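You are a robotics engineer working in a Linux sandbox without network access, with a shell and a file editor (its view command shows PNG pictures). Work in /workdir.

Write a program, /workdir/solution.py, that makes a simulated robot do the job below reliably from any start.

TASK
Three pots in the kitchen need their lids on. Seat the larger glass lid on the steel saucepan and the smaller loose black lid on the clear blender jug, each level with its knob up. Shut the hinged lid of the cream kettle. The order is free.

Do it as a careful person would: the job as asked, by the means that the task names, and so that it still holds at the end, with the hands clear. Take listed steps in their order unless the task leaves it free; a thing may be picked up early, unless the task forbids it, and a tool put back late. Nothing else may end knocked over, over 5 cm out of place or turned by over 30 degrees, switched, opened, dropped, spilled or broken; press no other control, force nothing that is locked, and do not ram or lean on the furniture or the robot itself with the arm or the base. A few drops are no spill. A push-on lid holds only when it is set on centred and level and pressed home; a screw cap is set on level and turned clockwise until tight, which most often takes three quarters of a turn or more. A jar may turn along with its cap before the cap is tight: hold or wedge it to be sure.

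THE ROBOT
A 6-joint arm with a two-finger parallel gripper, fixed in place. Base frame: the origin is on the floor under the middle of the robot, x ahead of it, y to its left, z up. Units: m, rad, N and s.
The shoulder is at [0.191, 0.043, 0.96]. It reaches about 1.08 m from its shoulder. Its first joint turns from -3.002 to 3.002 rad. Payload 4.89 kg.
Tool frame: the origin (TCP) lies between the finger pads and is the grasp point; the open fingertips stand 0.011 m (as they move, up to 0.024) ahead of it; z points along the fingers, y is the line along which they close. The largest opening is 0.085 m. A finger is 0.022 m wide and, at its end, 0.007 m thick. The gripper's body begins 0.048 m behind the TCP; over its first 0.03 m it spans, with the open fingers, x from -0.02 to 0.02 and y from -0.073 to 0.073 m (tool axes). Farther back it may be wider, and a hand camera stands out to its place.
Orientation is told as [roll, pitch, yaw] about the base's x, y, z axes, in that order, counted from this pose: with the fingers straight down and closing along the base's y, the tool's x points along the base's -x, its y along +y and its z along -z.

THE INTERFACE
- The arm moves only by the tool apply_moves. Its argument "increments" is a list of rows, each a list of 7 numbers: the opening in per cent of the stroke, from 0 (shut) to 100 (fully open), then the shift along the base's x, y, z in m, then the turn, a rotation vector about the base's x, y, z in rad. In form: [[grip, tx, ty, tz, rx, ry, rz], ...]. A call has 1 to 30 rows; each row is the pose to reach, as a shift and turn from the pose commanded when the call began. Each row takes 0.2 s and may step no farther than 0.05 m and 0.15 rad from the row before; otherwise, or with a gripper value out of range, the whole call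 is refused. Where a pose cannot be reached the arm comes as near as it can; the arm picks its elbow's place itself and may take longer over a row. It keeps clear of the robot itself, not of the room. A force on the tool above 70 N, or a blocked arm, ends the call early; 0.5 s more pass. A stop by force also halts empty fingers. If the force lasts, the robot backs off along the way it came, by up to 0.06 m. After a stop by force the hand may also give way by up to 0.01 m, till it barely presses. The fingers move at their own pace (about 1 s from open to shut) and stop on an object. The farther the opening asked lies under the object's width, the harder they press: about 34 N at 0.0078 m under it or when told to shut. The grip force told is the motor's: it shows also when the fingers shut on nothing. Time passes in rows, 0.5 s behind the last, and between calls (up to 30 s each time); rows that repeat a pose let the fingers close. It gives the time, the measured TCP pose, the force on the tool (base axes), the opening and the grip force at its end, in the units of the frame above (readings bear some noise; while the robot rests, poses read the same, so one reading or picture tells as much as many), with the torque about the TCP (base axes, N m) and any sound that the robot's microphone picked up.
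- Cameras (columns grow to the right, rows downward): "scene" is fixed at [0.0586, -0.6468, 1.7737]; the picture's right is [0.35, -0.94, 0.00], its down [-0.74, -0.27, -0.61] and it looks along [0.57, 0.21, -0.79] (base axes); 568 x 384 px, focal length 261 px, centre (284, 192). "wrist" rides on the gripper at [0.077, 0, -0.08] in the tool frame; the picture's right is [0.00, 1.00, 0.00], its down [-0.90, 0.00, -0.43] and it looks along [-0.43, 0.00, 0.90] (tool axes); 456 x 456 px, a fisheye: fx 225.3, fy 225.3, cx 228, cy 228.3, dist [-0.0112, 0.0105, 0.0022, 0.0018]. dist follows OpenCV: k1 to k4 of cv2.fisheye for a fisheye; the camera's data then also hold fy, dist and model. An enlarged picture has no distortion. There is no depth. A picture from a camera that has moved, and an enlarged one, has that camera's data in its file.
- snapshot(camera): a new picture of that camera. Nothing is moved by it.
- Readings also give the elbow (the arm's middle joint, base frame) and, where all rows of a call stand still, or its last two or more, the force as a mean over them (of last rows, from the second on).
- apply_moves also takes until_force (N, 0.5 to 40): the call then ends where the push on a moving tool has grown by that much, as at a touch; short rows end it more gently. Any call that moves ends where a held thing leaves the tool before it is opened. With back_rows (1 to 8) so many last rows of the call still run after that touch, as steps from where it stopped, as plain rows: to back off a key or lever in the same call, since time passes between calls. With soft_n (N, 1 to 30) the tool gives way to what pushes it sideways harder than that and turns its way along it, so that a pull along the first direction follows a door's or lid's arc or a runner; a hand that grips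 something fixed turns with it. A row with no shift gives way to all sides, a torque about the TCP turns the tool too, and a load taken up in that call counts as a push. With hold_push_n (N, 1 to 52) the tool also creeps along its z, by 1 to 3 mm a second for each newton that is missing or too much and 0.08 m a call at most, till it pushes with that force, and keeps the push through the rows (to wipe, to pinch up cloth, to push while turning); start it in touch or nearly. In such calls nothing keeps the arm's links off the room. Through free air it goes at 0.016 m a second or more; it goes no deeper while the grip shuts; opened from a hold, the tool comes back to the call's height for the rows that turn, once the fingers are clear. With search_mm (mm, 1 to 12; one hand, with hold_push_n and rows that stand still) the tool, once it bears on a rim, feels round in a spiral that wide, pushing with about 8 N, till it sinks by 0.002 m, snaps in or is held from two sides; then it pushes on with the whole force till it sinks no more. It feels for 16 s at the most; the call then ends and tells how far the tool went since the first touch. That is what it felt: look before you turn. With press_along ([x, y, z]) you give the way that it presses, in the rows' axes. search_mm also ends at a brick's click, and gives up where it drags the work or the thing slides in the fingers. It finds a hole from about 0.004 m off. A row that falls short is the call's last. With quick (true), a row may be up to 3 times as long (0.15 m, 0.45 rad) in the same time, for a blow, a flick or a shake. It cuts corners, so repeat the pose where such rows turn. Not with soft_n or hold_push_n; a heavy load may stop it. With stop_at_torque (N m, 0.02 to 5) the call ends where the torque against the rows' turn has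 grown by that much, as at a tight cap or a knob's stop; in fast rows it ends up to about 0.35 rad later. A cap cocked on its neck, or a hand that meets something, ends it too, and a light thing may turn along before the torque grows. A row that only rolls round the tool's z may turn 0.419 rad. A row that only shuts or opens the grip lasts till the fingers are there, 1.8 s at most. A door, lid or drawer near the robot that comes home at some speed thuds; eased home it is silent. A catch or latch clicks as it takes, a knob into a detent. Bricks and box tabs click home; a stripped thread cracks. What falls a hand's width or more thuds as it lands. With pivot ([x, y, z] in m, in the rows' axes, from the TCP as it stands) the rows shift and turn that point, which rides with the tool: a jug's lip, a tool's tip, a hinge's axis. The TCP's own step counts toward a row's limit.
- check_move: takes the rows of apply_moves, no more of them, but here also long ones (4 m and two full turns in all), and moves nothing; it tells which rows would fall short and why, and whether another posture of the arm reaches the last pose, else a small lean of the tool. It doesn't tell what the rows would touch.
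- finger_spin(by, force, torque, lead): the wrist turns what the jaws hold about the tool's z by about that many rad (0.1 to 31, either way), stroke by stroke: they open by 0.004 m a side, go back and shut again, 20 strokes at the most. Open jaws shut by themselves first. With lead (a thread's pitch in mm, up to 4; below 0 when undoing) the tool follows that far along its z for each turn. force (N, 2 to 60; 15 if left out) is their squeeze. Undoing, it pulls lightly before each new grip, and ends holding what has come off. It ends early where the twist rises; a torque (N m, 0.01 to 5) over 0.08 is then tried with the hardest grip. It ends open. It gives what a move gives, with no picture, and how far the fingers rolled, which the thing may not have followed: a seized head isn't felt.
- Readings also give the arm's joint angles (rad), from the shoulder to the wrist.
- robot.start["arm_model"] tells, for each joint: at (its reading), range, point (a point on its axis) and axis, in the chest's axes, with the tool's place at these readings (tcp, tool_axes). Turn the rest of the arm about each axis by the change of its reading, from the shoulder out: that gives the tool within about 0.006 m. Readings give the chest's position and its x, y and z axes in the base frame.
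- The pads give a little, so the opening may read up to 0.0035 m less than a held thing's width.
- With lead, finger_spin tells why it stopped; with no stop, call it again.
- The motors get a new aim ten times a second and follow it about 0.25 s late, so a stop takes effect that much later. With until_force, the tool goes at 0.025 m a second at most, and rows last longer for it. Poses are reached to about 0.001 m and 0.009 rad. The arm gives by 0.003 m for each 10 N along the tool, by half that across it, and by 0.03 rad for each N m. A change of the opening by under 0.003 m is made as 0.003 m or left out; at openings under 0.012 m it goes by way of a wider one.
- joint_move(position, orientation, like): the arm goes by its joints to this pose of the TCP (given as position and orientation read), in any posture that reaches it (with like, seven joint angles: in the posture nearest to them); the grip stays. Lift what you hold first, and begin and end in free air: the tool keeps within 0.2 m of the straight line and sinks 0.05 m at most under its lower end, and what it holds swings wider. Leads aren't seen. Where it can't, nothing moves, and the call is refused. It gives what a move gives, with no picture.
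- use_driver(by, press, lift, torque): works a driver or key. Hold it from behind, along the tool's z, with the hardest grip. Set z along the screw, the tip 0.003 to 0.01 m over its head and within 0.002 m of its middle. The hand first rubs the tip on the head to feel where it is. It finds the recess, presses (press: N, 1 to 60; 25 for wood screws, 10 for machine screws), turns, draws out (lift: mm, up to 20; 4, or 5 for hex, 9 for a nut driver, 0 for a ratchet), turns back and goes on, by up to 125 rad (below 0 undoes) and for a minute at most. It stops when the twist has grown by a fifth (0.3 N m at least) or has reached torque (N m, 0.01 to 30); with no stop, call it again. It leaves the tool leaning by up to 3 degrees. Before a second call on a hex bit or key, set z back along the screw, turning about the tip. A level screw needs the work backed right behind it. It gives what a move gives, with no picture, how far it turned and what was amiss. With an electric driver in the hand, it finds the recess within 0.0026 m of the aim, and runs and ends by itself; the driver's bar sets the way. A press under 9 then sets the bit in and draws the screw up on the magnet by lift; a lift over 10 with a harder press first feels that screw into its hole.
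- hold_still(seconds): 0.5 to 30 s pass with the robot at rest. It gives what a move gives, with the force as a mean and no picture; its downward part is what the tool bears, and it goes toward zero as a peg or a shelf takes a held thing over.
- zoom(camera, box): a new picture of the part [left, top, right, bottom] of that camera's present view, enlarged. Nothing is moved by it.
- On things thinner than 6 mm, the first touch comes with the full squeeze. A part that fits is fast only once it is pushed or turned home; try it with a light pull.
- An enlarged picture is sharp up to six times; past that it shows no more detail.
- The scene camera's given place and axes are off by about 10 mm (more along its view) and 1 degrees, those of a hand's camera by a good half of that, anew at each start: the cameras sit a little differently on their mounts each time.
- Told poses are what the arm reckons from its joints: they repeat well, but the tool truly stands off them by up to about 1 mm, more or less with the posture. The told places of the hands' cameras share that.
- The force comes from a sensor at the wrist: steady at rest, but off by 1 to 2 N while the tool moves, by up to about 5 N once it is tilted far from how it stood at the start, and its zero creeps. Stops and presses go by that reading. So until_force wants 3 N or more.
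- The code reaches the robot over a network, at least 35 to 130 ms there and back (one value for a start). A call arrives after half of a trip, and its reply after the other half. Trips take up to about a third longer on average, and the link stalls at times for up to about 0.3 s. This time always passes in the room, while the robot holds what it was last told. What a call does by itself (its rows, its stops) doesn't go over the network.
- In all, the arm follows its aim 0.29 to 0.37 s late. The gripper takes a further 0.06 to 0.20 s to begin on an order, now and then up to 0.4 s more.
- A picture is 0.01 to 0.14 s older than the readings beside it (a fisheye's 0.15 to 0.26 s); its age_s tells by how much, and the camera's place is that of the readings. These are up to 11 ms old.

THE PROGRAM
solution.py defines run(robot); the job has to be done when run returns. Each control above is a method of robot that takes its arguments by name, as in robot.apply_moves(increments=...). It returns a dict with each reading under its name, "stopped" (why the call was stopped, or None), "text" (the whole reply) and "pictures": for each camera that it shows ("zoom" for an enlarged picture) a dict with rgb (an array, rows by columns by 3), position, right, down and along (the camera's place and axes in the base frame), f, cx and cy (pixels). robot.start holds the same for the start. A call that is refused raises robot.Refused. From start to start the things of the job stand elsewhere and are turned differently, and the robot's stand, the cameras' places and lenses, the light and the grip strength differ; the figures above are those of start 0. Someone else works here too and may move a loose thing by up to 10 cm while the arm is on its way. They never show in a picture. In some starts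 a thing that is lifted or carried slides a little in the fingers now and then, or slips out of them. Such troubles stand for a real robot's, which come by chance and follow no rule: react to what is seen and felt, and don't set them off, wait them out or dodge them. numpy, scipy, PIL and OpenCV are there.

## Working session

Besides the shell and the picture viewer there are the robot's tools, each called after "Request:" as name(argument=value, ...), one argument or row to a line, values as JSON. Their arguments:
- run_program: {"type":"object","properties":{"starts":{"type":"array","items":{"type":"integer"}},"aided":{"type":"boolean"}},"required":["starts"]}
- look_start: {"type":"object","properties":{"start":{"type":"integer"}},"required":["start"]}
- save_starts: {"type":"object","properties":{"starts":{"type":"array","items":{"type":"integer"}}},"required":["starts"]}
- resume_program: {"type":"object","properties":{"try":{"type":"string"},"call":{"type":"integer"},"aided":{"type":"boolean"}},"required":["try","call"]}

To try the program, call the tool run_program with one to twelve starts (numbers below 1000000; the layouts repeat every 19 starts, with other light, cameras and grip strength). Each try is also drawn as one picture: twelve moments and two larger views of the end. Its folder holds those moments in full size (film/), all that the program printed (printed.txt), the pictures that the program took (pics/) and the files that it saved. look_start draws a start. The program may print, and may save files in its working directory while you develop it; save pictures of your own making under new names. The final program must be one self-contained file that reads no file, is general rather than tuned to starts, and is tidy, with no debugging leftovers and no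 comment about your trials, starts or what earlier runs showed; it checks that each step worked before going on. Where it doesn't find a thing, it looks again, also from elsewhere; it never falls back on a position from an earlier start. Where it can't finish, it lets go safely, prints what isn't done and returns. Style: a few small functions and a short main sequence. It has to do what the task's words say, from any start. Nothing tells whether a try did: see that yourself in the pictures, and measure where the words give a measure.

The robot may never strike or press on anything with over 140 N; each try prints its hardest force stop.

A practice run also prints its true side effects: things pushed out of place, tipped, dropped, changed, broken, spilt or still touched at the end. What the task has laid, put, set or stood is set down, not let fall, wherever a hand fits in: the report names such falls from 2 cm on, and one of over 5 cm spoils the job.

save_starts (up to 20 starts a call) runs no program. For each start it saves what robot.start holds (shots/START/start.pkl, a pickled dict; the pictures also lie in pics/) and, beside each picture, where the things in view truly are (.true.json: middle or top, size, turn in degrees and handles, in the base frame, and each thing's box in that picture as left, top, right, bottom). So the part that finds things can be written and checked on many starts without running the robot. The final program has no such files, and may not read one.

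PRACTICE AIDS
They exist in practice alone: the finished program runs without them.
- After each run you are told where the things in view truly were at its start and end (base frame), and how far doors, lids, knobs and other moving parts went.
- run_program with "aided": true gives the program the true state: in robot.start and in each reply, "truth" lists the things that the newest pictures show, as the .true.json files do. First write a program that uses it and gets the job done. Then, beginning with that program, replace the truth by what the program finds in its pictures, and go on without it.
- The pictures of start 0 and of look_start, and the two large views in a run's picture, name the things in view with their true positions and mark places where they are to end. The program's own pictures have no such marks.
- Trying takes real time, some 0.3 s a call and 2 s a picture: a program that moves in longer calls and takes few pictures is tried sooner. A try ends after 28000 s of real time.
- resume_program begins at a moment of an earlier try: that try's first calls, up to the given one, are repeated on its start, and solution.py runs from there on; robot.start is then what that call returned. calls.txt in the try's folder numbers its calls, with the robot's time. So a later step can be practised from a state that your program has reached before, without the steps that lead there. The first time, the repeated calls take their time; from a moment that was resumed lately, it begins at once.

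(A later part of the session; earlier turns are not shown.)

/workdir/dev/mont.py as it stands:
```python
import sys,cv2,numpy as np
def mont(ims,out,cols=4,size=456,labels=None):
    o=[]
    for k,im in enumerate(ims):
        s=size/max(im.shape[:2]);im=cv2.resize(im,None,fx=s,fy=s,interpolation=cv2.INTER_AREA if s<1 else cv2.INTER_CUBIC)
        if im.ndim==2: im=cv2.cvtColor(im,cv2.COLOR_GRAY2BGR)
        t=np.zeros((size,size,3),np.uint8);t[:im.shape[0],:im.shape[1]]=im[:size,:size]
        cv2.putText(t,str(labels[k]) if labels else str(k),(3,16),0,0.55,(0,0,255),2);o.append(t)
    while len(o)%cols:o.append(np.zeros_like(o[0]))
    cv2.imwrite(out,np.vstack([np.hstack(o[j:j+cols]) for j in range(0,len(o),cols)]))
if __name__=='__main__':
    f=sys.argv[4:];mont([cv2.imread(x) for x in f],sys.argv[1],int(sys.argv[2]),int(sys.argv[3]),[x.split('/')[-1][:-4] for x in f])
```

Request:
run_program(
  starts=[0,2,3,6,7,9],
  aided=true,
)

```text
start 0: the program ran to its end; ended at 110 s after 91 calls; force stops 0; side effects: none; picture: runs/005_start0/film.png
truly, at the start (base frame, m): saucepan lid middle [0.46, -0.31, 0.929], turned -170.0 degrees; saucepan middle [0.844, -0.231, 1.014], turned 45.0 degrees; blender lid middle [0.622, -0.085, 0.919], turned -135.0 degrees; blender jug middle [0.784, 0.088, 1.003], turned -134.0 degrees; kettle lid middle [0.589, -0.54, 1.172], turned to 82.0 degrees (shut 0.0, open 82.0)
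truly, at the end (base frame, m): saucepan lid middle [0.785, -0.29, 1.08], turned -169.0 degrees; saucepan middle [0.844, -0.231, 1.014], turned 45.0 degrees; blender lid middle [0.806, 0.11, 1.119], turned -135.0 degrees; blender jug middle [0.784, 0.088, 1.003], turned -134.0 degrees; kettle lid middle [0.625, -0.505, 1.115], turned to -0.0 degrees (shut 0.0, open 82.0); kettle switch middle [0.519, -0.473, 0.938], turned to 0.0 degrees (shut 0.0, open 14.0); kettle middle [0.604, -0.524, 1.014], turned -135.0 degrees; toaster lever middle [0.402, -0.657, 1.026], slid to -0.0 (shut 0.0, open 0.076); slice of bread middle [0.606, -0.649, 1.457]; plate middle [0.755, -0.5, 1.461], turned -135.0 degrees; bowl middle [0.274, -0.444, 0.931], turned -135.0 degrees; toaster cancel button middle [0.349, -0.561, 0.938], slid to -0.0 (shut 0.0, open 0.002); kettle base middle [0.627, -0.502, 0.911], turned -135.0 degrees; induction plate heat dial middle [0.631, -0.178, 0.937], turned to 210.0 degrees (shut 210.0, open 0.0); toaster middle [0.424, -0.679, 0.995], turned -135.0 degrees; toaster browning dial middle [0.304, -0.601, 0.938], turned to 100.0 degrees (shut 0.0, open 250.0)
truly, parts that move: kettle lid turns from 0 (shut) to 82 (open) degrees: 82 at the start, -0 to 82 on the way, -0 at the end; toaster lever slides from 0 (shut) to 76 (open) mm: -0 at the start, -0 to -0 on the way, -0 at the end; toaster browning dial turns from 0 (shut) to 250 (open) degrees: 100 at the start, 100 to 100 on the way, 100 at the end; kettle switch turns from 0 (shut) to 14 (open) degrees: 0 at the start, 0 to 0 on the way, 0 at the end; induction plate heat dial turns from 210 (shut) to 0 (open) degrees: 210 at the start, 210 to 210 on the way, 210 at the end; sandwich press plate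 turns from 0 (shut) to 100 (open) degrees: -0 at the start, -0 to -0 on the way, -0 at the end; sandwich press switch turns from -7 (shut) to 7 (open) degrees: -7 at the start, -7 to -7 on the way, -7 at the end; cutlery drawer slides from 0 (shut) to 368 (open) mm: 0 at the start, 0 to 0 on the way, 0 at the end
 -4.7] w 0.0407 33.4  
     saucepan lid [0.1068 0.5452 0.969 ] {'yaw': -170.0, 'tilt': 0}
go [0.1061 0.5445 1.14  ] -> [0.1057 0.545  1.14  ] F [-0.5, -1.1, -5.1] w 0.0407 33.7  
     saucepan lid [0.1061 0.5459 1.107 ] {'yaw': -170.0, 'tilt': 0}
go [0.3505 0.6301 1.14  ] -> [0.3503 0.631  1.1395] F [-1.6, -2.0, -4.9] w 0.0407 33.6  
     saucepan lid [0.35   0.6314 1.107 ] {'yaw': -170.0, 'tilt': 0}
     saucepan [0.4335 0.7601 1.014 ] {'yaw': 45.0, 'tilt': 0}
go [0.3507 0.7597 1.14  ] -> [0.3501 0.7601 1.1399] F [-0.8, -1.0, -4.7] w 0.0407 33.7  
     saucepan lid [0.3507 0.7608 1.107 ] {'yaw': -170.0, 'tilt': 0}
     saucepan [0.4335 0.7601 1.014 ] {'yaw': 45.0, 'tilt': 0}
go [0.3472 0.7609 1.14  ] -> [0.3475 0.7612 1.14  ] F [-0.7, -0.8, -4.5] w 0.0407 33.4  
go [0.3472 0.7609 1.08  ] -> [0.3476 0.761  1.1168] F [-0.6, -0.3, -4.5] w 0.0407 33.6 stopped in row 8: the force on the tool changed by as much as was aske 
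     saucepan lid [0.3479 0.7623 1.084 ] {'yaw': -170.0, 'tilt': 1}
TRY saucepan lid err [-0.0026  0.0015  0.    ] foot above seat 0.0038 F [-0.6, -0.3, -4.5] [0.09, -0.15, 0.11]
go [0.3476 0.761  1.1168] -> [0.3467 0.7605 1.1168] F [-0.5, -0.7, -2.2] w 0.0637 0.1  
go [0.3476 0.701  1.2207] -> [0.3469 0.7007 1.2202] F [-0.8, -1.6, -1.5] w 0.0637 0.1  
RES saucepan lid [-0.0004  0.      0.022 ] 0 pot moved [0. 0. 0.]
go [0.3469 0.45   1.25  ] -> [0.3458 0.4499 1.2494] F [-1.0, -1.2, -1.6] w 0.0637 0.1  
go [0.1669 0.5976 1.25  ] -> [0.166  0.5979 1.2499] F [-0.6, -1.2, -1.8] w 0.0853 0.1  
go [-0.0031  0.5976  1.25  ] -> [-0.0043  0.5976  1.2503] F [-0.1, -1.9, -2.4] w 0.0853 0.0  
go [-0.0203  0.7873  1.2206] -> [-0.021   0.7876  1.2199] F [-0.7, -1.3, -1.9] w 0.0 27.9  
go [0.0226 0.7873 1.232 ] -> [0.0221 0.7872 1.2318] F [-1.3, -2.3, -2.1] w 0.0 27.2  
go [0.0492 0.7873 1.2297] -> [0.0482 0.7872 1.2298] F [-0.9, -2.1, -1.4] w 0.0 27.3  
go [0.1133 0.7873 1.1846] -> [0.1132 0.7876 1.1845] F [-0.7, -1.7, -1.6] w 0.0 27.0  
go [0.1215 0.7873 1.1688] -> [0.1211 0.7869 1.1688] F [-1.1, -1.6, -2.1] w 0.0 27.4  
go [0.1215 0.7873 1.1188] -> [0.1249 0.786  1.1454] F [-1.5, 0.2, 1.1] w 0.0 27.5 stopped in row 13: the force on the tool changed by as much as was ask click
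     kettle lid [0.0849 0.799  1.115 ] {'now': -0.0}
go [0.1249 0.786  1.1854] -> [0.1245 0.7872 1.184 ] F [-0.4, -1.5, -2.0] w 0.0 27.4  
go [0.0769 0.5976 1.25  ] -> [0.0767 0.5984 1.2485] F [-0.3, -1.8, -1.9] w 0.0853 0.1  
     kettle lid [0.0849 0.799  1.115 ] {'now': -0.0}

start 2: the program ran to its end; ended at 109 s after 91 calls; force stops 0; side effects: saucepan was pushed out of place; picture: runs/005_start2/film.png
truly, at the start (base frame, m): saucepan lid middle [0.379, -0.327, 0.929], turned 79.0 degrees; saucepan middle [0.773, -0.231, 1.014], turned 45.0 degrees; blender lid middle [0.53, -0.08, 0.919], turned -131.0 degrees; blender jug middle [0.696, 0.088, 1.003], turned -126.0 degrees; kettle lid middle [0.519, -0.54, 1.172], turned to 82.0 degrees (shut 0.0, open 82.0); induction plate heat dial middle [0.56, -0.178, 0.937], turned to 210.0 degrees (shut 210.0, open 0.0)
truly, at the end (base frame, m): saucepan lid middle [0.847, -0.376, 1.084], turned 80.0 degrees; saucepan middle [0.92, -0.324, 1.013], turned 39.0 degrees; blender jug middle [0.696, 0.088, 1.003], turned -126.0 degrees; kettle lid middle [0.554, -0.505, 1.115], turned to -0.0 degrees (shut 0.0, open 82.0); kettle switch middle [0.448, -0.473, 0.938], turned to 0.0 degrees (shut 0.0, open 14.0); kettle middle [0.534, -0.524, 1.014], turned -135.0 degrees; slice of bread middle [0.535, -0.649, 1.457]; toaster lever middle [0.332, -0.657, 1.026], slid to -0.0 (shut 0.0, open 0.076); plate middle [0.685, -0.5, 1.461], turned -135.0 degrees; toaster cancel button middle [0.278, -0.561, 0.938], slid to -0.0 (shut 0.0, open 0.002); bowl middle [0.204, -0.444, 0.931], turned -135.0 degrees; kettle base middle [0.556, -0.502, 0.911], turned -135.0 degrees; induction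 plate heat dial middle [0.56, -0.178, 0.937], turned to 210.0 degrees (shut 210.0, open 0.0); toaster middle [0.354, -0.679, 0.995], turned -135.0 degrees; toaster browning dial middle [0.233, -0.601, 0.938], turned to 100.0 degrees (shut 0.0, open 250.0); kettle base plug middle [0.636, -0.706, 1.1], turned -135.0 degrees
truly, parts that move: kettle lid turns from 0 (shut) to 82 (open) degrees: 82 at the start, -0 to 82 on the way, -0 at the end; induction plate heat dial turns from 210 (shut) to 0 (open) degrees: 210 at the start, 210 to 210 on the way, 210 at the end; kettle switch turns from 0 (shut) to 14 (open) degrees: 0 at the start, 0 to 0 on the way, 0 at the end; toaster cancel button slides from 0 (shut) to 2 (open) mm: -0 at the start, -0 to -0 on the way, -0 at the end; toaster lever slides from 0 (shut) to 76 (open) mm: -0 at the start, -0 to -0 on the way, -0 at the end; toaster browning dial turns from 0 (shut) to 250 (open) degrees: 100 at the start, 100 to 100 on the way, 100 at the end; sandwich press plate turns from 0 (shut) to 100 (open) degrees: -0 at the start, -0 to -0 on the way, -0 at the end; sandwich press switch turns from -7 (shut) to 7 (open) degrees: -7 at the start, -7 to -7 on the way, -7 at the end
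epan [0.3833 0.7099 1.014 ] [0.3988 0.7311 1.014 ] 39.0 tcp [0.2995 0.5795 1.1409]
go [0.3003 0.5799 1.14  ] -> [0.2995 0.5795 1.1409] F [-0.8, -0.5, -2.8] w 0.0406 21.4  
     saucepan lid [0.2998 0.5713 1.109 ] {'yaw': 76.0, 'tilt': 20}
     saucepan [0.3988 0.7311 1.014 ] {'yaw': 39.0, 'tilt': 0}
  MOVED saucepan [0.3988 0.7311 1.014 ] [0.4179 0.8761 1.013 ] 42.0 tcp [0.3154 0.7295 1.1421]
go [0.316  0.7307 1.14  ] -> [0.3154 0.7295 1.1421] F [-3.6, 2.7, 0.0] w 0.0406 21.5  
     saucepan lid [0.3154 0.7212 1.11  ] {'yaw': 76.0, 'tilt': 20}
     saucepan [0.4179 0.8761 1.013 ] {'yaw': 42.0, 'tilt': 2}
go [0.3414 0.8863 1.14  ] -> [0.3412 0.886  1.1402] F [0.0, -0.3, -3.4] w 0.04 21.8  
go [0.3414 0.8863 1.08  ] -> [0.3405 0.8866 1.1159] F [-1.2, -0.9, -2.2] w 0.04 21.8 stopped in row 8: the force on the tool changed by as much as was aske 
     saucepan lid [0.3373 0.8719 1.093 ] {'yaw': 79.0, 'tilt': 26}
TRY saucepan lid err [0.0064 0.0064 0.    ] foot above seat 0.0029 F [-1.2, -0.9, -2.2] [0.09, -0.1, 0.05]
go [0.3405 0.8866 1.1159] -> [0.3405 0.8866 1.1158] F [0.1, -0.5, 0.2] w 0.0643 0.1  
go [0.3405 0.8266 1.2198] -> [0.3403 0.8439 1.1641] F [-0.2, -0.4, 0.2] w 0.064 0.0 stopped in row 5: the arm was blocked (hand on something outside); the 
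RES saucepan lid [-0.0058 -0.0062  0.026 ] 8 pot moved [ 0.0039 -0.0008  0.    ]
go [0.3403 0.45   1.25  ] -> [0.3403 0.4502 1.2501] F [0.1, -0.6, -0.1] w 0.0643 0.1  
go [0.1167 0.5474 1.25  ] -> [0.1169 0.5477 1.2502] F [0.3, 0.1, -0.4] w 0.0851 0.2  
go [-0.0533  0.5474  1.25  ] -> [-0.0533  0.5474  1.2501] F [0.5, -0.4, 0.0] w 0.0851 0.1  
go [-0.0705  0.7371  1.2206] -> [-0.0708  0.737   1.2205] F [0.2, -0.4, -0.5] w 0.0 15.7  
go [-0.0276  0.7371  1.232 ] -> [-0.0276  0.737   1.2322] F [-0.3, -1.1, -0.9] w 0.0 15.7  
go [-0.001   0.7371  1.2297] -> [-0.0013  0.7369  1.2294] F [-0.3, -1.0, -0.3] w 0.0 15.6  
go [0.0631 0.7371 1.1846] -> [0.0632 0.7369 1.1847] F [0.2, -0.9, -0.5] w 0.0 16.1  
go [0.0713 0.7371 1.1688] -> [0.0713 0.7368 1.1693] F [0.0, -1.0, -0.3] w 0.0 15.9  
go [0.0713 0.7371 1.1188] -> [0.0747 0.7355 1.1435] F [-0.2, 1.2, 2.8] w 0.0 15.3 stopped in row 13: the force on the tool changed by as much as was ask click
     kettle lid [0.0346 0.7488 1.115 ] {'now': -0.0}
go [0.0747 0.7355 1.1835] -> [0.0748 0.7362 1.1819] F [-0.4, -0.7, -0.8] w 0.0 16.1  
go [0.0267 0.5474 1.25  ] -> [0.0264 0.5491 1.2487] F [0.2, -1.0, -0.7] w 0.0851 0.1  
     kettle lid [0.0346 0.7488 1.115 ] {'now': -0.0}

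start 3: the program ran to its end; ended at 107 s after 91 calls; force stops 0; side effects: none; picture: runs/005_start3/film.png
truly, at the start (base frame, m): saucepan lid middle [0.426, -0.378, 0.929], turned -9.0 degrees; saucepan middle [0.809, -0.323, 1.014], turned 62.0 degrees; blender lid middle [0.636, -0.103, 0.919], turned 46.0 degrees; blender jug middle [0.803, 0.011, 1.003], turned 45.0 degrees; kettle lid middle [0.589, -0.611, 1.172], turned to 82.0 degrees (shut 0.0, open 82.0)
truly, at the end (base frame, m): saucepan lid middle [0.77, -0.389, 1.084], turned -9.0 degrees; saucepan middle [0.809, -0.323, 1.014], turned 62.0 degrees; blender lid middle [0.779, -0.013, 1.12], turned 55.0 degrees; blender jug middle [0.803, 0.011, 1.003], turned 45.0 degrees; kettle lid middle [0.625, -0.576, 1.115], turned to -0.0 degrees (shut 0.0, open 82.0); kettle switch middle [0.519, -0.544, 0.938], turned to 0.0 degrees (shut 0.0, open 14.0); kettle middle [0.604, -0.595, 1.014], turned -135.0 degrees; toaster lever middle [0.402, -0.728, 1.026], slid to -0.0 (shut 0.0, open 0.076); slice of bread middle [0.606, -0.719, 1.457]; plate middle [0.755, -0.571, 1.461], turned -135.0 degrees; toaster cancel button middle [0.349, -0.632, 0.938], slid to -0.0 (shut 0.0, open 0.002); bowl middle [0.274, -0.515, 0.931], turned -135.0 degrees; kettle base middle [0.627, -0.573, 0.911], turned -135.0 degrees; induction plate heat dial middle [0.631, -0.248, 0.937], turned to 210.0 degrees (shut 210.0, open 0.0); toaster middle [0.424, -0.749, 0.995], turned -135.0 degrees; toaster browning dial middle [0.304, -0.671, 0.938], turned to 100.0 degrees (shut 0.0, open 250.0)
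truly, parts that move: kettle lid turns from 0 (shut) to 82 (open) degrees: 82 at the start, -0 to 82 on the way, -0 at the end; toaster cancel button slides from 0 (shut) to 2 (open) mm: -0 at the start, -0 to -0 on the way, -0 at the end; induction plate heat dial turns from 210 (shut) to 0 (open) degrees: 210 at the start, 210 to 210 on the way, 210 at the end; kettle switch turns from 0 (shut) to 14 (open) degrees: 0 at the start, 0 to 0 on the way, 0 at the end; sandwich press plate turns from 0 (shut) to 100 (open) degrees: -0 at the start, -0 to -0 on the way, -0 at the end; sandwich press switch turns from -7 (shut) to 7 (open) degrees: -7 at the start, -7 to -7 on the way, -7 at the end; cutlery drawer slides from 0 (shut) to 368 (open) mm: 0 at the start, 0 to 0 on the way, 0 at the end; toaster browning dial turns from 0 (shut) to 250 (open) degrees: 100 at the start, 100 to 100 on the way, 100 at the end
> [0.0342 0.5687 1.0023] F [0.6, 0.9, -3.8] w 0.0408 25.2  
     saucepan lid [0.0339 0.5685 0.969 ] {'yaw': -9.0, 'tilt': 0}
go [0.0339 0.5685 1.14  ] -> [0.0346 0.5682 1.1406] F [0.5, 0.8, -3.5] w 0.0408 25.7  
     saucepan lid [0.0339 0.5685 1.107 ] {'yaw': -9.0, 'tilt': 0}
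go [0.2643 0.6947 1.14  ] -> [0.2647 0.6941 1.1406] F [1.0, 0.3, -3.1] w 0.0408 25.7  
     saucepan lid [0.2645 0.6944 1.107 ] {'yaw': -9.0, 'tilt': 0}
     saucepan [0.3437 0.8004 1.014 ] {'yaw': 62.0, 'tilt': 0}
go [0.2646 0.8244 1.14  ] -> [0.2647 0.8241 1.1405] F [0.4, 0.7, -3.1] w 0.0408 25.2  
     saucepan lid [0.2645 0.8245 1.107 ] {'yaw': -9.0, 'tilt': 0}
     saucepan [0.3437 0.8004 1.014 ] {'yaw': 62.0, 'tilt': 0}
go [0.2716 0.8186 1.14  ] -> [0.2715 0.8182 1.1408] F [1.2, 0.2, -3.1] w 0.0408 25.6  
go [0.2716 0.8186 1.08  ] -> [0.2721 0.8185 1.1205] F [0.6, 0.3, -1.9] w 0.0408 25.1 stopped in row 7: the force on the tool changed by as much as was aske 
     saucepan lid [0.2715 0.8188 1.087 ] {'yaw': -9.0, 'tilt': 1}
TRY saucepan lid err [ 0.007  -0.0057  0.    ] foot above seat 0.0075 F [0.6, 0.3, -1.9] [-0.01, -0.01, -0.07]
go [0.2721 0.8185 1.1205] -> [0.272  0.8186 1.1205] F [0.7, 0.5, -0.2] w 0.064 0.1  
go [0.2721 0.7585 1.2244] -> [0.2717 0.7579 1.2247] F [1.1, 0.4, 0.2] w 0.064 0.0  
RES saucepan lid [ 0.0051 -0.0052  0.026 ] 4 pot moved [0. 0. 0.]
go [0.2717 0.45   1.25  ] -> [0.2709 0.4496 1.2498] F [1.0, 0.3, -0.5] w 0.064 0.0  
go [0.1167 0.6478 1.25  ] -> [0.1158 0.6478 1.2503] F [0.6, 1.0, -0.5] w 0.0848 0.1  
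go [-0.0533  0.6478  1.25  ] -> [-0.0539  0.6477  1.2502] F [1.3, 0.8, -0.4] w 0.0848 0.0  
go [-0.0705  0.8375  1.2206] -> [-0.0709  0.8372  1.2207] F [0.8, 1.6, -0.2] w 0.0 21.3  
go [-0.0276  0.8375  1.232 ] -> [-0.0284  0.8369  1.2322] F [0.7, 0.3, -0.4] w 0.0 20.6  
go [-0.001   0.8375  1.2297] -> [-0.0013  0.8371  1.2299] F [0.6, 0.7, -0.5] w 0.0 20.6  
go [0.0631 0.8375 1.1846] -> [0.0629 0.8367 1.1848] F [0.7, 1.2, -0.1] w 0.0 20.5  
go [0.0713 0.8375 1.1688] -> [0.0708 0.8371 1.1692] F [1.0, 0.1, -0.2] w 0.0 20.8  
go [0.0713 0.8375 1.1188] -> [0.076  0.8356 1.1444] F [0.8, 1.8, 2.2] w 0.0 21.3 stopped in row 13: the force on the tool changed by as much as was ask click
     kettle lid [0.0346 0.8492 1.115 ] {'now': -0.0}
go [0.076  0.8356 1.1844] -> [0.0757 0.8364 1.1833] F [0.8, 0.9, -0.5] w 0.0 20.4  
go [0.0267 0.6478 1.25  ] -> [0.0262 0.6483 1.2482] F [1.2, 0.8, -0.8] w 0.0848 0.0  
     kettle lid [0.0346 0.8492 1.115 ] {'now': -0.0}

start 6: the program ran to its end; ended at 109 s after 91 calls; force stops 0; side effects: none; picture: runs/005_start6/film.png
truly, at the start (base frame, m): saucepan lid middle [0.526, -0.305, 0.929], turned -56.0 degrees; saucepan middle [0.877, -0.222, 1.014], turned -147.0 degrees; blender lid middle [0.658, -0.049, 0.919], turned -135.0 degrees; blender jug middle [0.836, 0.152, 1.003], turned 41.0 degrees; kettle lid middle [0.625, -0.505, 1.172], turned to 82.0 degrees (shut 0.0, open 82.0)
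truly, at the end (base frame, m): saucepan lid middle [0.947, -0.177, 1.08], turned -56.0 degrees; saucepan middle [0.877, -0.222, 1.014], turned -147.0 degrees; blender jug middle [0.836, 0.152, 1.003], turned 41.0 degrees; kettle lid middle [0.66, -0.469, 1.115], turned to -0.0 degrees (shut 0.0, open 82.0); kettle switch middle [0.554, -0.438, 0.938], turned to 0.0 degrees (shut 0.0, open 14.0); kettle middle [0.64, -0.489, 1.014], turned -135.0 degrees; toaster lever middle [0.438, -0.621, 1.026], slid to -0.0 (shut 0.0, open 0.076); toaster cancel button middle [0.384, -0.525, 0.938], slid to -0.0 (shut 0.0, open 0.002); bowl middle [0.31, -0.409, 0.931], turned -135.0 degrees; kettle base middle [0.662, -0.467, 0.911], turned -135.0 degrees; induction plate heat dial middle [0.666, -0.142, 0.937], turned to 210.0 degrees (shut 210.0, open 0.0); toaster middle [0.46, -0.643, 0.995], turned -135.0 degrees; toaster browning dial middle [0.339, -0.565, 0.938], turned to 100.0 degrees (shut 0.0, open 250.0); kettle base plug middle [0.742, -0.671, 1.1], turned -135.0 degrees
truly, parts that move: kettle lid turns from 0 (shut) to 82 (open) degrees: 82 at the start, -0 to 82 on the way, -0 at the end; toaster lever slides from 0 (shut) to 76 (open) mm: -0 at the start, -0 to -0 on the way, -0 at the end; toaster browning dial turns from 0 (shut) to 250 (open) degrees: 100 at the start, 100 to 100 on the way, 100 at the end; kettle switch turns from 0 (shut) to 14 (open) degrees: 0 at the start, 0 to 0 on the way, 0 at the end; induction plate heat dial turns from 210 (shut) to 0 (open) degrees: 210 at the start, 210 to 210 on the way, 210 at the end; sandwich press plate turns from 0 (shut) to 100 (open) degrees: -0 at the start, -0 to -0 on the way, -0 at the end; sandwich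 press switch turns from -7 (shut) to 7 (open) degrees: -7 at the start, -7 to -7 on the way, -7 at the end; cutlery drawer slides from 0 (shut) to 368 (open) mm: 0 at the start, 0 to 0 on the way, 0 at the end
02 ] -> [0.156  0.5875 1.0021] F [1.8, -2.3, -3.1] w 0.0403 22.6  
     saucepan lid [0.1556 0.5883 0.969 ] {'yaw': -56.0, 'tilt': 0}
go [0.1563 0.5876 1.14  ] -> [0.1554 0.5871 1.1404] F [1.3, -1.6, -3.3] w 0.0403 22.3  
     saucepan lid [0.1556 0.5883 1.107 ] {'yaw': -56.0, 'tilt': 0}
go [0.5443 0.6644 1.14  ] -> [0.5443 0.6643 1.1401] F [0.7, -2.4, -2.3] w 0.0403 23.4  
     saucepan lid [0.5445 0.6647 1.108 ] {'yaw': -56.0, 'tilt': 0}
     saucepan [0.4632 0.7771 1.014 ] {'yaw': -147.0, 'tilt': 0}
go [0.5442 0.7939 1.14  ] -> [0.5443 0.794  1.1395] F [1.2, -2.0, -2.2] w 0.0403 22.8  
     saucepan lid [0.5445 0.7948 1.107 ] {'yaw': -56.0, 'tilt': 0}
     saucepan [0.4632 0.7771 1.014 ] {'yaw': -147.0, 'tilt': 0}
go [0.5458 0.7911 1.14  ] -> [0.5455 0.7913 1.14  ] F [0.4, -2.4, -2.6] w 0.0403 22.9  
go [0.5458 0.7911 1.08  ] -> [0.5451 0.791  1.1164] F [1.5, -3.3, -1.9] w 0.0403 22.9 stopped in row 8: the force on the tool changed by as much as was aske 
     saucepan lid [0.5452 0.7913 1.084 ] {'yaw': -56.0, 'tilt': 1}
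TRY saucepan lid err [ 0.0016 -0.0025  0.    ] foot above seat 0.0034 F [1.5, -3.3, -1.9] [0.28, 0.19, 0.03]
go [0.5451 0.791  1.1164] -> [0.5452 0.791  1.1165] F [1.0, -2.5, 0.3] w 0.0636 0.0  
go [0.5451 0.731  1.2203] -> [0.5455 0.7308 1.2208] F [0.8, -2.2, -0.1] w 0.0636 0.0  
RES saucepan lid [0.0001 0.0004 0.022 ] 0 pot moved [0. 0. 0.]
go [0.5455 0.45   1.25  ] -> [0.5456 0.4499 1.2499] F [1.3, -2.0, 0.1] w 0.0636 0.1  
go [0.2164 0.5976 1.25  ] -> [0.2167 0.5976 1.25  ] F [1.0, -2.5, 0.6] w 0.0851 0.0  
go [0.0464 0.5976 1.25  ] -> [0.0462 0.5978 1.2498] F [1.7, -2.1, 0.1] w 0.0851 0.0  
go [0.0292 0.7873 1.2206] -> [0.0296 0.7878 1.2202] F [1.4, -2.0, 0.0] w 0.0 17.0  
go [0.0721 0.7873 1.232 ] -> [0.0725 0.7871 1.2322] F [0.9, -3.2, 0.1] w 0.0 16.8  
go [0.0987 0.7873 1.2297] -> [0.0989 0.7872 1.2302] F [1.2, -3.1, 0.1] w 0.0 17.6  
go [0.1628 0.7873 1.1846] -> [0.1629 0.7879 1.1852] F [1.3, -3.2, -0.1] w 0.0 17.2  
go [0.171  0.7873 1.1688] -> [0.1712 0.7875 1.1686] F [1.2, -2.7, 0.4] w 0.0 17.1  
go [0.171  0.7873 1.1188] -> [0.1755 0.7859 1.1444] F [0.2, -2.0, 4.4] w 0.0 17.5 stopped in row 13: the force on the tool changed by as much as was ask click
     kettle lid [0.1351 0.7983 1.115 ] {'now': -0.0}
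go [0.1755 0.7859 1.1844] -> [0.175  0.7867 1.1831] F [1.6, -3.2, 0.1] w 0.0 17.3  
go [0.1264 0.5976 1.25  ] -> [0.1263 0.5986 1.2491] F [1.7, -2.9, -0.4] w 0.0851 0.0  
     kettle lid [0.1351 0.7983 1.115 ] {'now': -0.0}

start 7: the program ran to its end; ended at 99 s after 91 calls; force stops 0; side effects: none; picture: runs/005_start7/film.png
truly, at the start (base frame, m): saucepan lid middle [0.395, -0.278, 0.929], turned 31.0 degrees; saucepan middle [0.765, -0.222, 1.014], turned 41.0 degrees; blender lid middle [0.611, 0.004, 0.919], turned -139.0 degrees; blender jug middle [0.767, 0.117, 1.003], turned 45.0 degrees; kettle lid middle [0.554, -0.505, 1.172], turned to 82.0 degrees (shut 0.0, open 82.0); bowl middle [0.239, -0.409, 0.931], turned -135.0 degrees
truly, at the end (base frame, m): saucepan lid middle [0.702, -0.275, 1.08], turned 31.0 degrees; saucepan middle [0.765, -0.222, 1.014], turned 41.0 degrees; blender lid middle [0.752, 0.098, 1.112], turned -139.0 degrees; blender jug middle [0.767, 0.117, 1.003], turned 45.0 degrees; kettle lid middle [0.589, -0.47, 1.115], turned to -0.0 degrees (shut 0.0, open 82.0); kettle switch middle [0.484, -0.437, 0.938], turned to 0.0 degrees (shut 0.0, open 14.0); kettle middle [0.569, -0.489, 1.014], turned -135.0 degrees; toaster lever middle [0.367, -0.621, 1.026], slid to -0.0 (shut 0.0, open 0.076); slice of bread middle [0.571, -0.613, 1.457]; plate middle [0.72, -0.465, 1.461], turned -135.0 degrees; bowl middle [0.239, -0.409, 0.931], turned -135.0 degrees; toaster cancel button middle [0.313, -0.525, 0.938], slid to -0.0 (shut 0.0, open 0.002); kettle base middle [0.591, -0.467, 0.911], turned -135.0 degrees; induction plate heat dial middle [0.595, -0.142, 0.937], turned to 210.0 degrees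 (shut 210.0, open 0.0); toaster middle [0.389, -0.643, 0.995], turned -135.0 degrees; toaster browning dial middle [0.268, -0.565, 0.938], turned to 100.0 degrees (shut 0.0, open 250.0)
truly, parts that move: kettle lid turns from 0 (shut) to 82 (open) degrees: 82 at the start, -0 to 82 on the way, -0 at the end; toaster lever slides from 0 (shut) to 76 (open) mm: -0 at the start, -0 to -0 on the way, -0 at the end; kettle switch turns from 0 (shut) to 14 (open) degrees: 0 at the start, 0 to 0 on the way, 0 at the end; toaster browning dial turns from 0 (shut) to 250 (open) degrees: 100 at the start, 100 to 100 on the way, 100 at the end; induction plate heat dial turns from 210 (shut) to 0 (open) degrees: 210 at the start, 210 to 210 on the way, 210 at the end; sandwich press plate turns from 0 (shut) to 100 (open) degrees: -0 at the start, -0 to -0 on the way, -0 at the end; sandwich press switch turns from -7 (shut) to 7 (open) degrees: -7 at the start, -7 to -7 on the way, -7 at the end; cutlery drawer slides from 0 (shut) to 368 (open) mm: 0 at the start, 0 to 0 on the way, 0 at the end
0.0828 0.4757 1.0023] F [0.1, -0.8, -2.8] w 0.0408 28.9  
     saucepan lid [0.0834 0.4766 0.97  ] {'yaw': 31.0, 'tilt': 0}
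go [0.0827 0.4759 1.14  ] -> [0.0831 0.4762 1.1399] F [0.0, -0.9, -2.6] w 0.0408 29.5  
     saucepan lid [0.0827 0.4773 1.107 ] {'yaw': 31.0, 'tilt': 0}
go [0.3012 0.5621 1.14  ] -> [0.3013 0.5622 1.14  ] F [-0.6, -1.1, -2.4] w 0.0408 28.6  
     saucepan lid [0.3012 0.5629 1.107 ] {'yaw': 31.0, 'tilt': 0}
     saucepan [0.384  0.6979 1.014 ] {'yaw': 41.0, 'tilt': 0}
go [0.3012 0.6915 1.14  ] -> [0.3012 0.6913 1.14  ] F [0.3, -1.0, -2.5] w 0.0408 28.5  
     saucepan lid [0.3012 0.693  1.107 ] {'yaw': 31.0, 'tilt': 0}
     saucepan [0.384  0.6979 1.014 ] {'yaw': 41.0, 'tilt': 0}
go [0.3039 0.6894 1.14  ] -> [0.3038 0.6888 1.1405] F [0.0, -1.0, -2.5] w 0.0408 28.0  
go [0.3039 0.6894 1.08  ] -> [0.3038 0.6894 1.1168] F [-0.2, -1.5, -1.6] w 0.0408 28.9 stopped in row 7: the force on the tool changed by as much as was aske 
     saucepan lid [0.3033 0.6908 1.084 ] {'yaw': 31.0, 'tilt': 0}
TRY saucepan lid err [ 0.0028 -0.0011  0.    ] foot above seat 0.0038 F [-0.2, -1.5, -1.6] [0.22, 0.08, 0.1]
go [0.3038 0.6894 1.1168] -> [0.3038 0.6894 1.1168] F [0.2, -0.7, 0.7] w 0.0635 0.0  
go [0.3038 0.6294 1.2207] -> [0.3037 0.629  1.2204] F [0.1, -0.6, 0.2] w 0.0635 0.1  
RES saucepan lid [ 0.0008 -0.0013  0.022 ] 0 pot moved [0. 0. 0.]
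go [0.3037 0.45   1.25  ] -> [0.3038 0.4492 1.2495] F [0.2, -1.2, 0.4] w 0.0635 0.1  
go [0.1669 0.5481 1.25  ] -> [0.1665 0.5479 1.25  ] F [-0.3, -1.6, 0.5] w 0.0853 0.0  
go [-0.0031  0.5481  1.25  ] -> [-0.0033  0.5479  1.25  ] F [0.4, -0.9, 1.2] w 0.0853 0.0  
go [-0.0203  0.7378  1.2206] -> [-0.0199  0.7381  1.2204] F [0.2, -0.8, 1.0] w 0.0 19.3  
go [0.0226 0.7378 1.232 ] -> [0.0223 0.7378 1.2322] F [-0.3, -1.9, 0.5] w 0.0 19.1  
go [0.0492 0.7378 1.2297] -> [0.0494 0.7381 1.2299] F [0.1, -1.3, 0.5] w 0.0 19.2  
go [0.1133 0.7378 1.1846] -> [0.1133 0.7375 1.1846] F [0.3, -1.0, 0.3] w 0.0 19.2  
go [0.1215 0.7378 1.1688] -> [0.1216 0.7375 1.1687] F [-0.1, -1.3, 0.9] w 0.0 18.7  
go [0.1215 0.7378 1.1188] -> [0.1257 0.7369 1.1451] F [-1.2, -1.1, 4.4] w 0.0 19.0 stopped in row 13: the force on the tool changed by as much as was ask click
     kettle lid [0.0841 0.7488 1.115 ] {'now': -0.0}
go [0.1257 0.7369 1.1851] -> [0.1257 0.7371 1.1842] F [0.7, -0.9, 0.5] w 0.0 18.9  
go [0.0769 0.5481 1.25  ] -> [0.0763 0.5484 1.2489] F [0.5, -1.2, 0.9] w 0.0848 0.1  
     kettle lid [0.0841 0.7488 1.115 ] {'now': -0.0}

start 9: the program ran to its end; ended at 94 s after 84 calls; force stops 0; side effects: none; picture: runs/005_start9/film.png
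truly, at the start (base frame, m): saucepan lid middle [0.429, -0.392, 0.929], turned 123.0 degrees; saucepan middle [0.76, -0.304, 1.014], turned -136.0 degrees; blender lid middle [0.587, -0.12, 0.919], turned -135.0 degrees; blender jug middle [0.767, 0.046, 1.003], turned 45.0 degrees; kettle lid middle [0.554, -0.575, 1.172], turned to 82.0 degrees (shut 0.0, open 82.0)
truly, at the end (base frame, m): saucepan lid middle [0.501, -0.351, 0.929], turned 124.0 degrees; saucepan middle [0.76, -0.304, 1.014], turned -136.0 degrees; blender lid middle [0.743, 0.024, 1.119], turned -135.0 degrees; blender jug middle [0.767, 0.046, 1.003], turned 45.0 degrees; kettle lid middle [0.589, -0.54, 1.115], turned to -0.0 degrees (shut 0.0, open 82.0); kettle switch middle [0.484, -0.508, 0.938], turned to 0.0 degrees (shut 0.0, open 14.0); kettle middle [0.569, -0.56, 1.014], turned -135.0 degrees; slice of bread middle [0.571, -0.684, 1.457]; toaster lever middle [0.367, -0.692, 1.026], slid to -0.0 (shut 0.0, open 0.076); plate middle [0.72, -0.536, 1.461], turned -135.0 degrees; toaster cancel button middle [0.314, -0.596, 0.938], slid to -0.0 (shut 0.0, open 0.002); bowl middle [0.239, -0.479, 0.931], turned -135.0 degrees; kettle base middle [0.591, -0.537, 0.911], turned -135.0 degrees; induction plate heat dial middle [0.595, -0.213, 0.937], turned to 210.0 degrees (shut 210.0, open 0.0); toaster middle [0.389, -0.714, 0.995], turned -135.0 degrees; toaster browning dial middle [0.268, -0.636, 0.938], turned to 100.0 degrees (shut 0.0, open 250.0)
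truly, parts that move: kettle lid turns from 0 (shut) to 82 (open) degrees: 82 at the start, -0 to 82 on the way, -0 at the end; kettle switch turns from 0 (shut) to 14 (open) degrees: 0 at the start, 0 to 0 on the way, 0 at the end; toaster lever slides from 0 (shut) to 76 (open) mm: -0 at the start, -0 to -0 on the way, -0 at the end; toaster browning dial turns from 0 (shut) to 250 (open) degrees: 100 at the start, 100 to 100 on the way, 100 at the end; induction plate heat dial turns from 210 (shut) to 0 (open) degrees: 210 at the start, 210 to 210 on the way, 210 at the end; sandwich press plate turns from 0 (shut) to 100 (open) degrees: -0 at the start, -0 to -0 on the way, -0 at the end; sandwich press switch turns from -7 (shut) to 7 (open) degrees: -7 at the start, -7 to -7 on the way, -7 at the end; cutlery drawer slides from 0 (shut) to 368 (open) mm: 0 at the start, 0 to 0 on the way, 0 at the end
2503] F [-0.3, -0.4, 0.8] w 0.0637 0.1  
     saucepan lid [0.0262 0.5805 0.929 ] {'yaw': 123.0, 'tilt': 0}
go [0.0262 0.4555 1.22  ] -> [0.0264 0.4551 1.22  ] F [-0.1, 0.0, 0.4] w 0.0637 0.0  
     saucepan lid [0.0262 0.5805 0.929 ] {'yaw': 123.0, 'tilt': 0}
go [0.0262 0.5205 1.0659] -> [0.0265 0.5205 1.066 ] F [-0.6, -0.3, 0.8] w 0.0637 0.0  
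     saucepan lid [0.0262 0.5805 0.929 ] {'yaw': 123.0, 'tilt': 0}
go [0.0262 0.5605 0.9966] -> [0.0264 0.5605 0.9966] F [-0.1, -0.3, 0.8] w 0.0637 0.0  
     saucepan lid [0.0262 0.5805 0.929 ] {'yaw': 123.0, 'tilt': 0}
go [0.0262 0.5605 0.9966] -> [0.0264 0.5605 0.9967] F [-0.3, -0.6, 0.5] w 0.0637 0.0  
go [0.0262 0.5805 0.962 ] -> [0.0269 0.5804 0.9621] F [-0.3, -0.5, 0.7] w 0.0637 0.0  
go [0.0262 0.5805 0.962 ] -> [0.0269 0.5804 0.9622] F [-0.1, -0.2, 0.8] w 0.0 33.7  
     saucepan lid [0.1061 0.6025 0.929 ] {'yaw': 124.0, 'tilt': 0}
go [0.0262 0.5805 1.002 ] -> [0.0268 0.5802 1.0022] F [-0.1, -0.4, 0.1] w 0.0 33.4  
     saucepan lid [0.1061 0.6025 0.929 ] {'yaw': 124.0, 'tilt': 0}
go [0.0262 0.5805 1.14  ] -> [0.0267 0.5797 1.1399] F [-0.3, -0.3, 0.5] w 0.0 33.7  
     saucepan lid [0.1061 0.6025 0.929 ] {'yaw': 124.0, 'tilt': 0}
LOST
go [0.0262 0.5805 1.14  ] -> [0.0267 0.5798 1.1399] F [-0.2, -0.1, 0.4] w 0.0851 0.0  
go [0.0267 0.42   1.25  ] -> [0.0268 0.4201 1.2499] F [0.0, -0.8, 0.2] w 0.0851 0.1  
     saucepan lid [0.1061 0.6025 0.929 ] {'yaw': 124.0, 'tilt': 0}
go [0.1167 0.5983 1.25  ] -> [0.1174 0.5985 1.25  ] F [-0.5, -0.3, 0.6] w 0.0851 0.1  
go [-0.0533  0.5983  1.25  ] -> [-0.053   0.5976  1.25  ] F [0.2, 0.0, 0.5] w 0.0851 0.0  
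go [-0.0705  0.788   1.2206] -> [-0.0704  0.7879  1.2204] F [-0.8, -0.3, 0.5] w 0.0 31.4  
go [-0.0276  0.788   1.232 ] -> [-0.027   0.788   1.2319] F [-0.3, -0.9, 0.7] w 0.0 31.5  
go [-0.001   0.788   1.2297] -> [-0.001   0.7877  1.2298] F [-0.6, -0.6, 0.5] w 0.0 31.1  
go [0.0631 0.788  1.1846] -> [0.0634 0.7881 1.1849] F [-0.4, -0.8, 0.6] w 0.0 31.5  
go [0.0713 0.788  1.1688] -> [0.0717 0.7877 1.169 ] F [-0.1, -0.9, 1.0] w 0.0 31.2  
go [0.0713 0.788  1.1188] -> [0.0764 0.7863 1.1428] F [-1.0, 1.3, 3.7] w 0.0 31.9 stopped in row 13: the force on the tool changed by as much as was ask click
     kettle lid [0.0346 0.7983 1.115 ] {'now': -0.0}
go [0.0764 0.7863 1.1828] -> [0.0759 0.7869 1.1813] F [0.0, -0.7, 0.1] w 0.0 31.3  
go [0.0267 0.5983 1.25  ] -> [0.0267 0.599  1.2485] F [0.1, -0.5, 0.5] w 0.0851 0.1  
     kettle lid [0.0346 0.7983 1.115 ] {'now': -0.0}
```

```bash
cd /workdir
grep -h -E 'TRY|RES' runs/005_*/printed.txt | cut -c1-150; echo; grep -E 'saucepan lid|blender lid' runs/005_start2/printed.txt | grep -v -E 'TRY|RES' | cut -c1-90; echo; grep -E 'blender lid' runs/005_start{0,3,6,9}/printed.txt -h| grep -v -E 'TRY|RES' | grep -v "'tilt': [01]}"; python3 - <<'EOF'
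import pickle,sys,cv2
sys.path.insert(0,'dev')
from mont import mont
L=pickle.load(open('runs/005_start2/log.pkl','rb'))
E=[e for e in L if e['cam']!='scene' and e['tag'] in('survey','kettle','kettle done')]+[e for e in L if e['tag'] in('high','beside','over','pot') and (e['tag']!='pot' or 'zoom' in e['cam'])][-5:]
mont([e['pic']['rgb'][...,::-1] for e in E],'pics/a.png',4,400,[e['tag'] for e in E])
EOF
```

```text
TRY blender lid err [0.005  0.0001 0.    ] foot above seat 0.0135 F [-0.5, -1.5, -1.4] [0.21, -0.13, 0.11]
RES blender lid [0.0041 0.0005 0.014 ] 6 pot moved [0. 0. 0.]
TRY saucepan lid err [-0.0026  0.0015  0.    ] foot above seat 0.0038 F [-0.6, -0.3, -4.5] [0.09, -0.15, 0.11]
RES saucepan lid [-0.0004  0.      0.022 ] 0 pot moved [0. 0. 0.]
TRY blender lid err [-0.009  -0.0004 -0.    ] foot above seat 0.0115 F [0.4, 0.3, -0.8] [0.14, -0.08, 0.05]
RES blender lid [-0.0047  0.0007  0.007 ] 0 pot moved [0. 0. 0.]
TRY saucepan lid err [0.0064 0.0064 0.    ] foot above seat 0.0029 F [-1.2, -0.9, -2.2] [0.09, -0.1, 0.05]
RES saucepan lid [-0.0058 -0.0062  0.026 ] 8 pot moved [ 0.0039 -0.0008  0.    ]
TRY blender lid err [-0.0069 -0.0013 -0.    ] foot above seat 0.0129 F [0.7, 0.5, -0.9] [-0.09, 0.08, -0.03]
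RES blender lid [-0.0069 -0.      0.015 ] 7 pot moved [0. 0. 0.]
TRY saucepan lid err [ 0.007  -0.0057  0.    ] foot above seat 0.0075 F [0.6, 0.3, -1.9] [-0.01, -0.01, -0.07]
RES saucepan lid [ 0.0051 -0.0052  0.026 ] 4 pot moved [0. 0. 0.]
TRY blender lid err [0.0025 0.0016 0.    ] foot above seat 0.0000 F [0.8, -1.9, 1.4] [0.29, 0.16, 0.02]
RES blender lid [0.0029 0.0019 0.007 ] 0 pot moved [0. 0. 0.]
TRY saucepan lid err [ 0.0016 -0.0025  0.    ] foot above seat 0.0034 F [1.5, -3.3, -1.9] [0.28, 0.19, 0.03]
RES saucepan lid [0.0001 0.0004 0.022 ] 0 pot moved [0. 0. 0.]
TRY blender lid err [0.0038 0.0032 0.    ] foot above seat 0.0009 F [0.2, -1.0, 1.1] [0.12, 0.05, 0.07]
RES blender lid [0.003  0.0028 0.007 ] 0 pot moved [0. 0. 0.]
TRY saucepan lid err [ 0.0028 -0.0011  0.    ] foot above seat 0.0038 F [-0.2, -1.5, -1.6] [0.22, 0.08, 0.1]
RES saucepan lid [ 0.0008 -0.0013  0.022 ] 0 pot moved [0. 0. 0.]
TRY blender lid err [-0.0064 -0.0029 -0.    ] foot above seat 0.0120 F [-0.3, -0.2, 1.1] [-0.01, 0.08, 0.01]
RES blender lid [-0.0055 -0.0014  0.014 ] 7 pot moved [0. 0. 0.]

     blender lid [0.3182 0.4313 0.919 ] {'yaw': -131.0, 'tilt': 0}
     blender lid [0.3182 0.4313 0.919 ] {'yaw': -131.0, 'tilt': 0}
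     blender lid [0.3182 0.4313 0.919 ] {'yaw': -131.0, 'tilt': 0}
     blender lid [0.3182 0.4313 0.919 ] {'yaw': -131.0, 'tilt': 0}
     blender lid [0.3182 0.4313 0.92  ] {'yaw': -131.0, 'tilt': 0}
     blender lid [0.3182 0.4313 0.959 ] {'yaw': -131.0, 'tilt': 0}
     blender lid [0.268 0.391 1.144] {'yaw': -131.0, 'tilt': 0}
     blender lid [0.4511 0.4285 1.144 ] {'yaw': -131.0, 'tilt': 0}
     blender lid [0.5812 0.4257 1.144 ] {'yaw': -131.0, 'tilt': 0}
     blender lid [0.5728 0.4257 1.124 ] {'yaw': -131.0, 'tilt': 0}
     saucepan lid [0.0368 0.4992 0.929 ] {'yaw': 79.0, 'tilt': 0}
     saucepan lid [0.0368 0.4992 0.929 ] {'yaw': 79.0, 'tilt': 0}
     saucepan lid [0.0368 0.4992 0.929 ] {'yaw': 79.0, 'tilt': 0}
     saucepan lid [-0.012   0.5607  0.929 ] {'yaw': 79.0, 'tilt': 0}
     saucepan lid [-0.012   0.5607  0.929 ] {'yaw': 79.0, 'tilt': 0}
     saucepan lid [-0.012   0.5565  0.969 ] {'yaw': 78.0, 'tilt': 12}
     saucepan lid [-0.012   0.5537  1.108 ] {'yaw': 77.0, 'tilt': 19}
     saucepan lid [0.2998 0.5713 1.109 ] {'yaw': 76.0, 'tilt': 20}
     saucepan lid [0.3154 0.7212 1.11  ] {'yaw': 76.0, 'tilt': 20}
     saucepan lid [0.3373 0.8719 1.093 ] {'yaw': 79.0, 'tilt': 26}
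```

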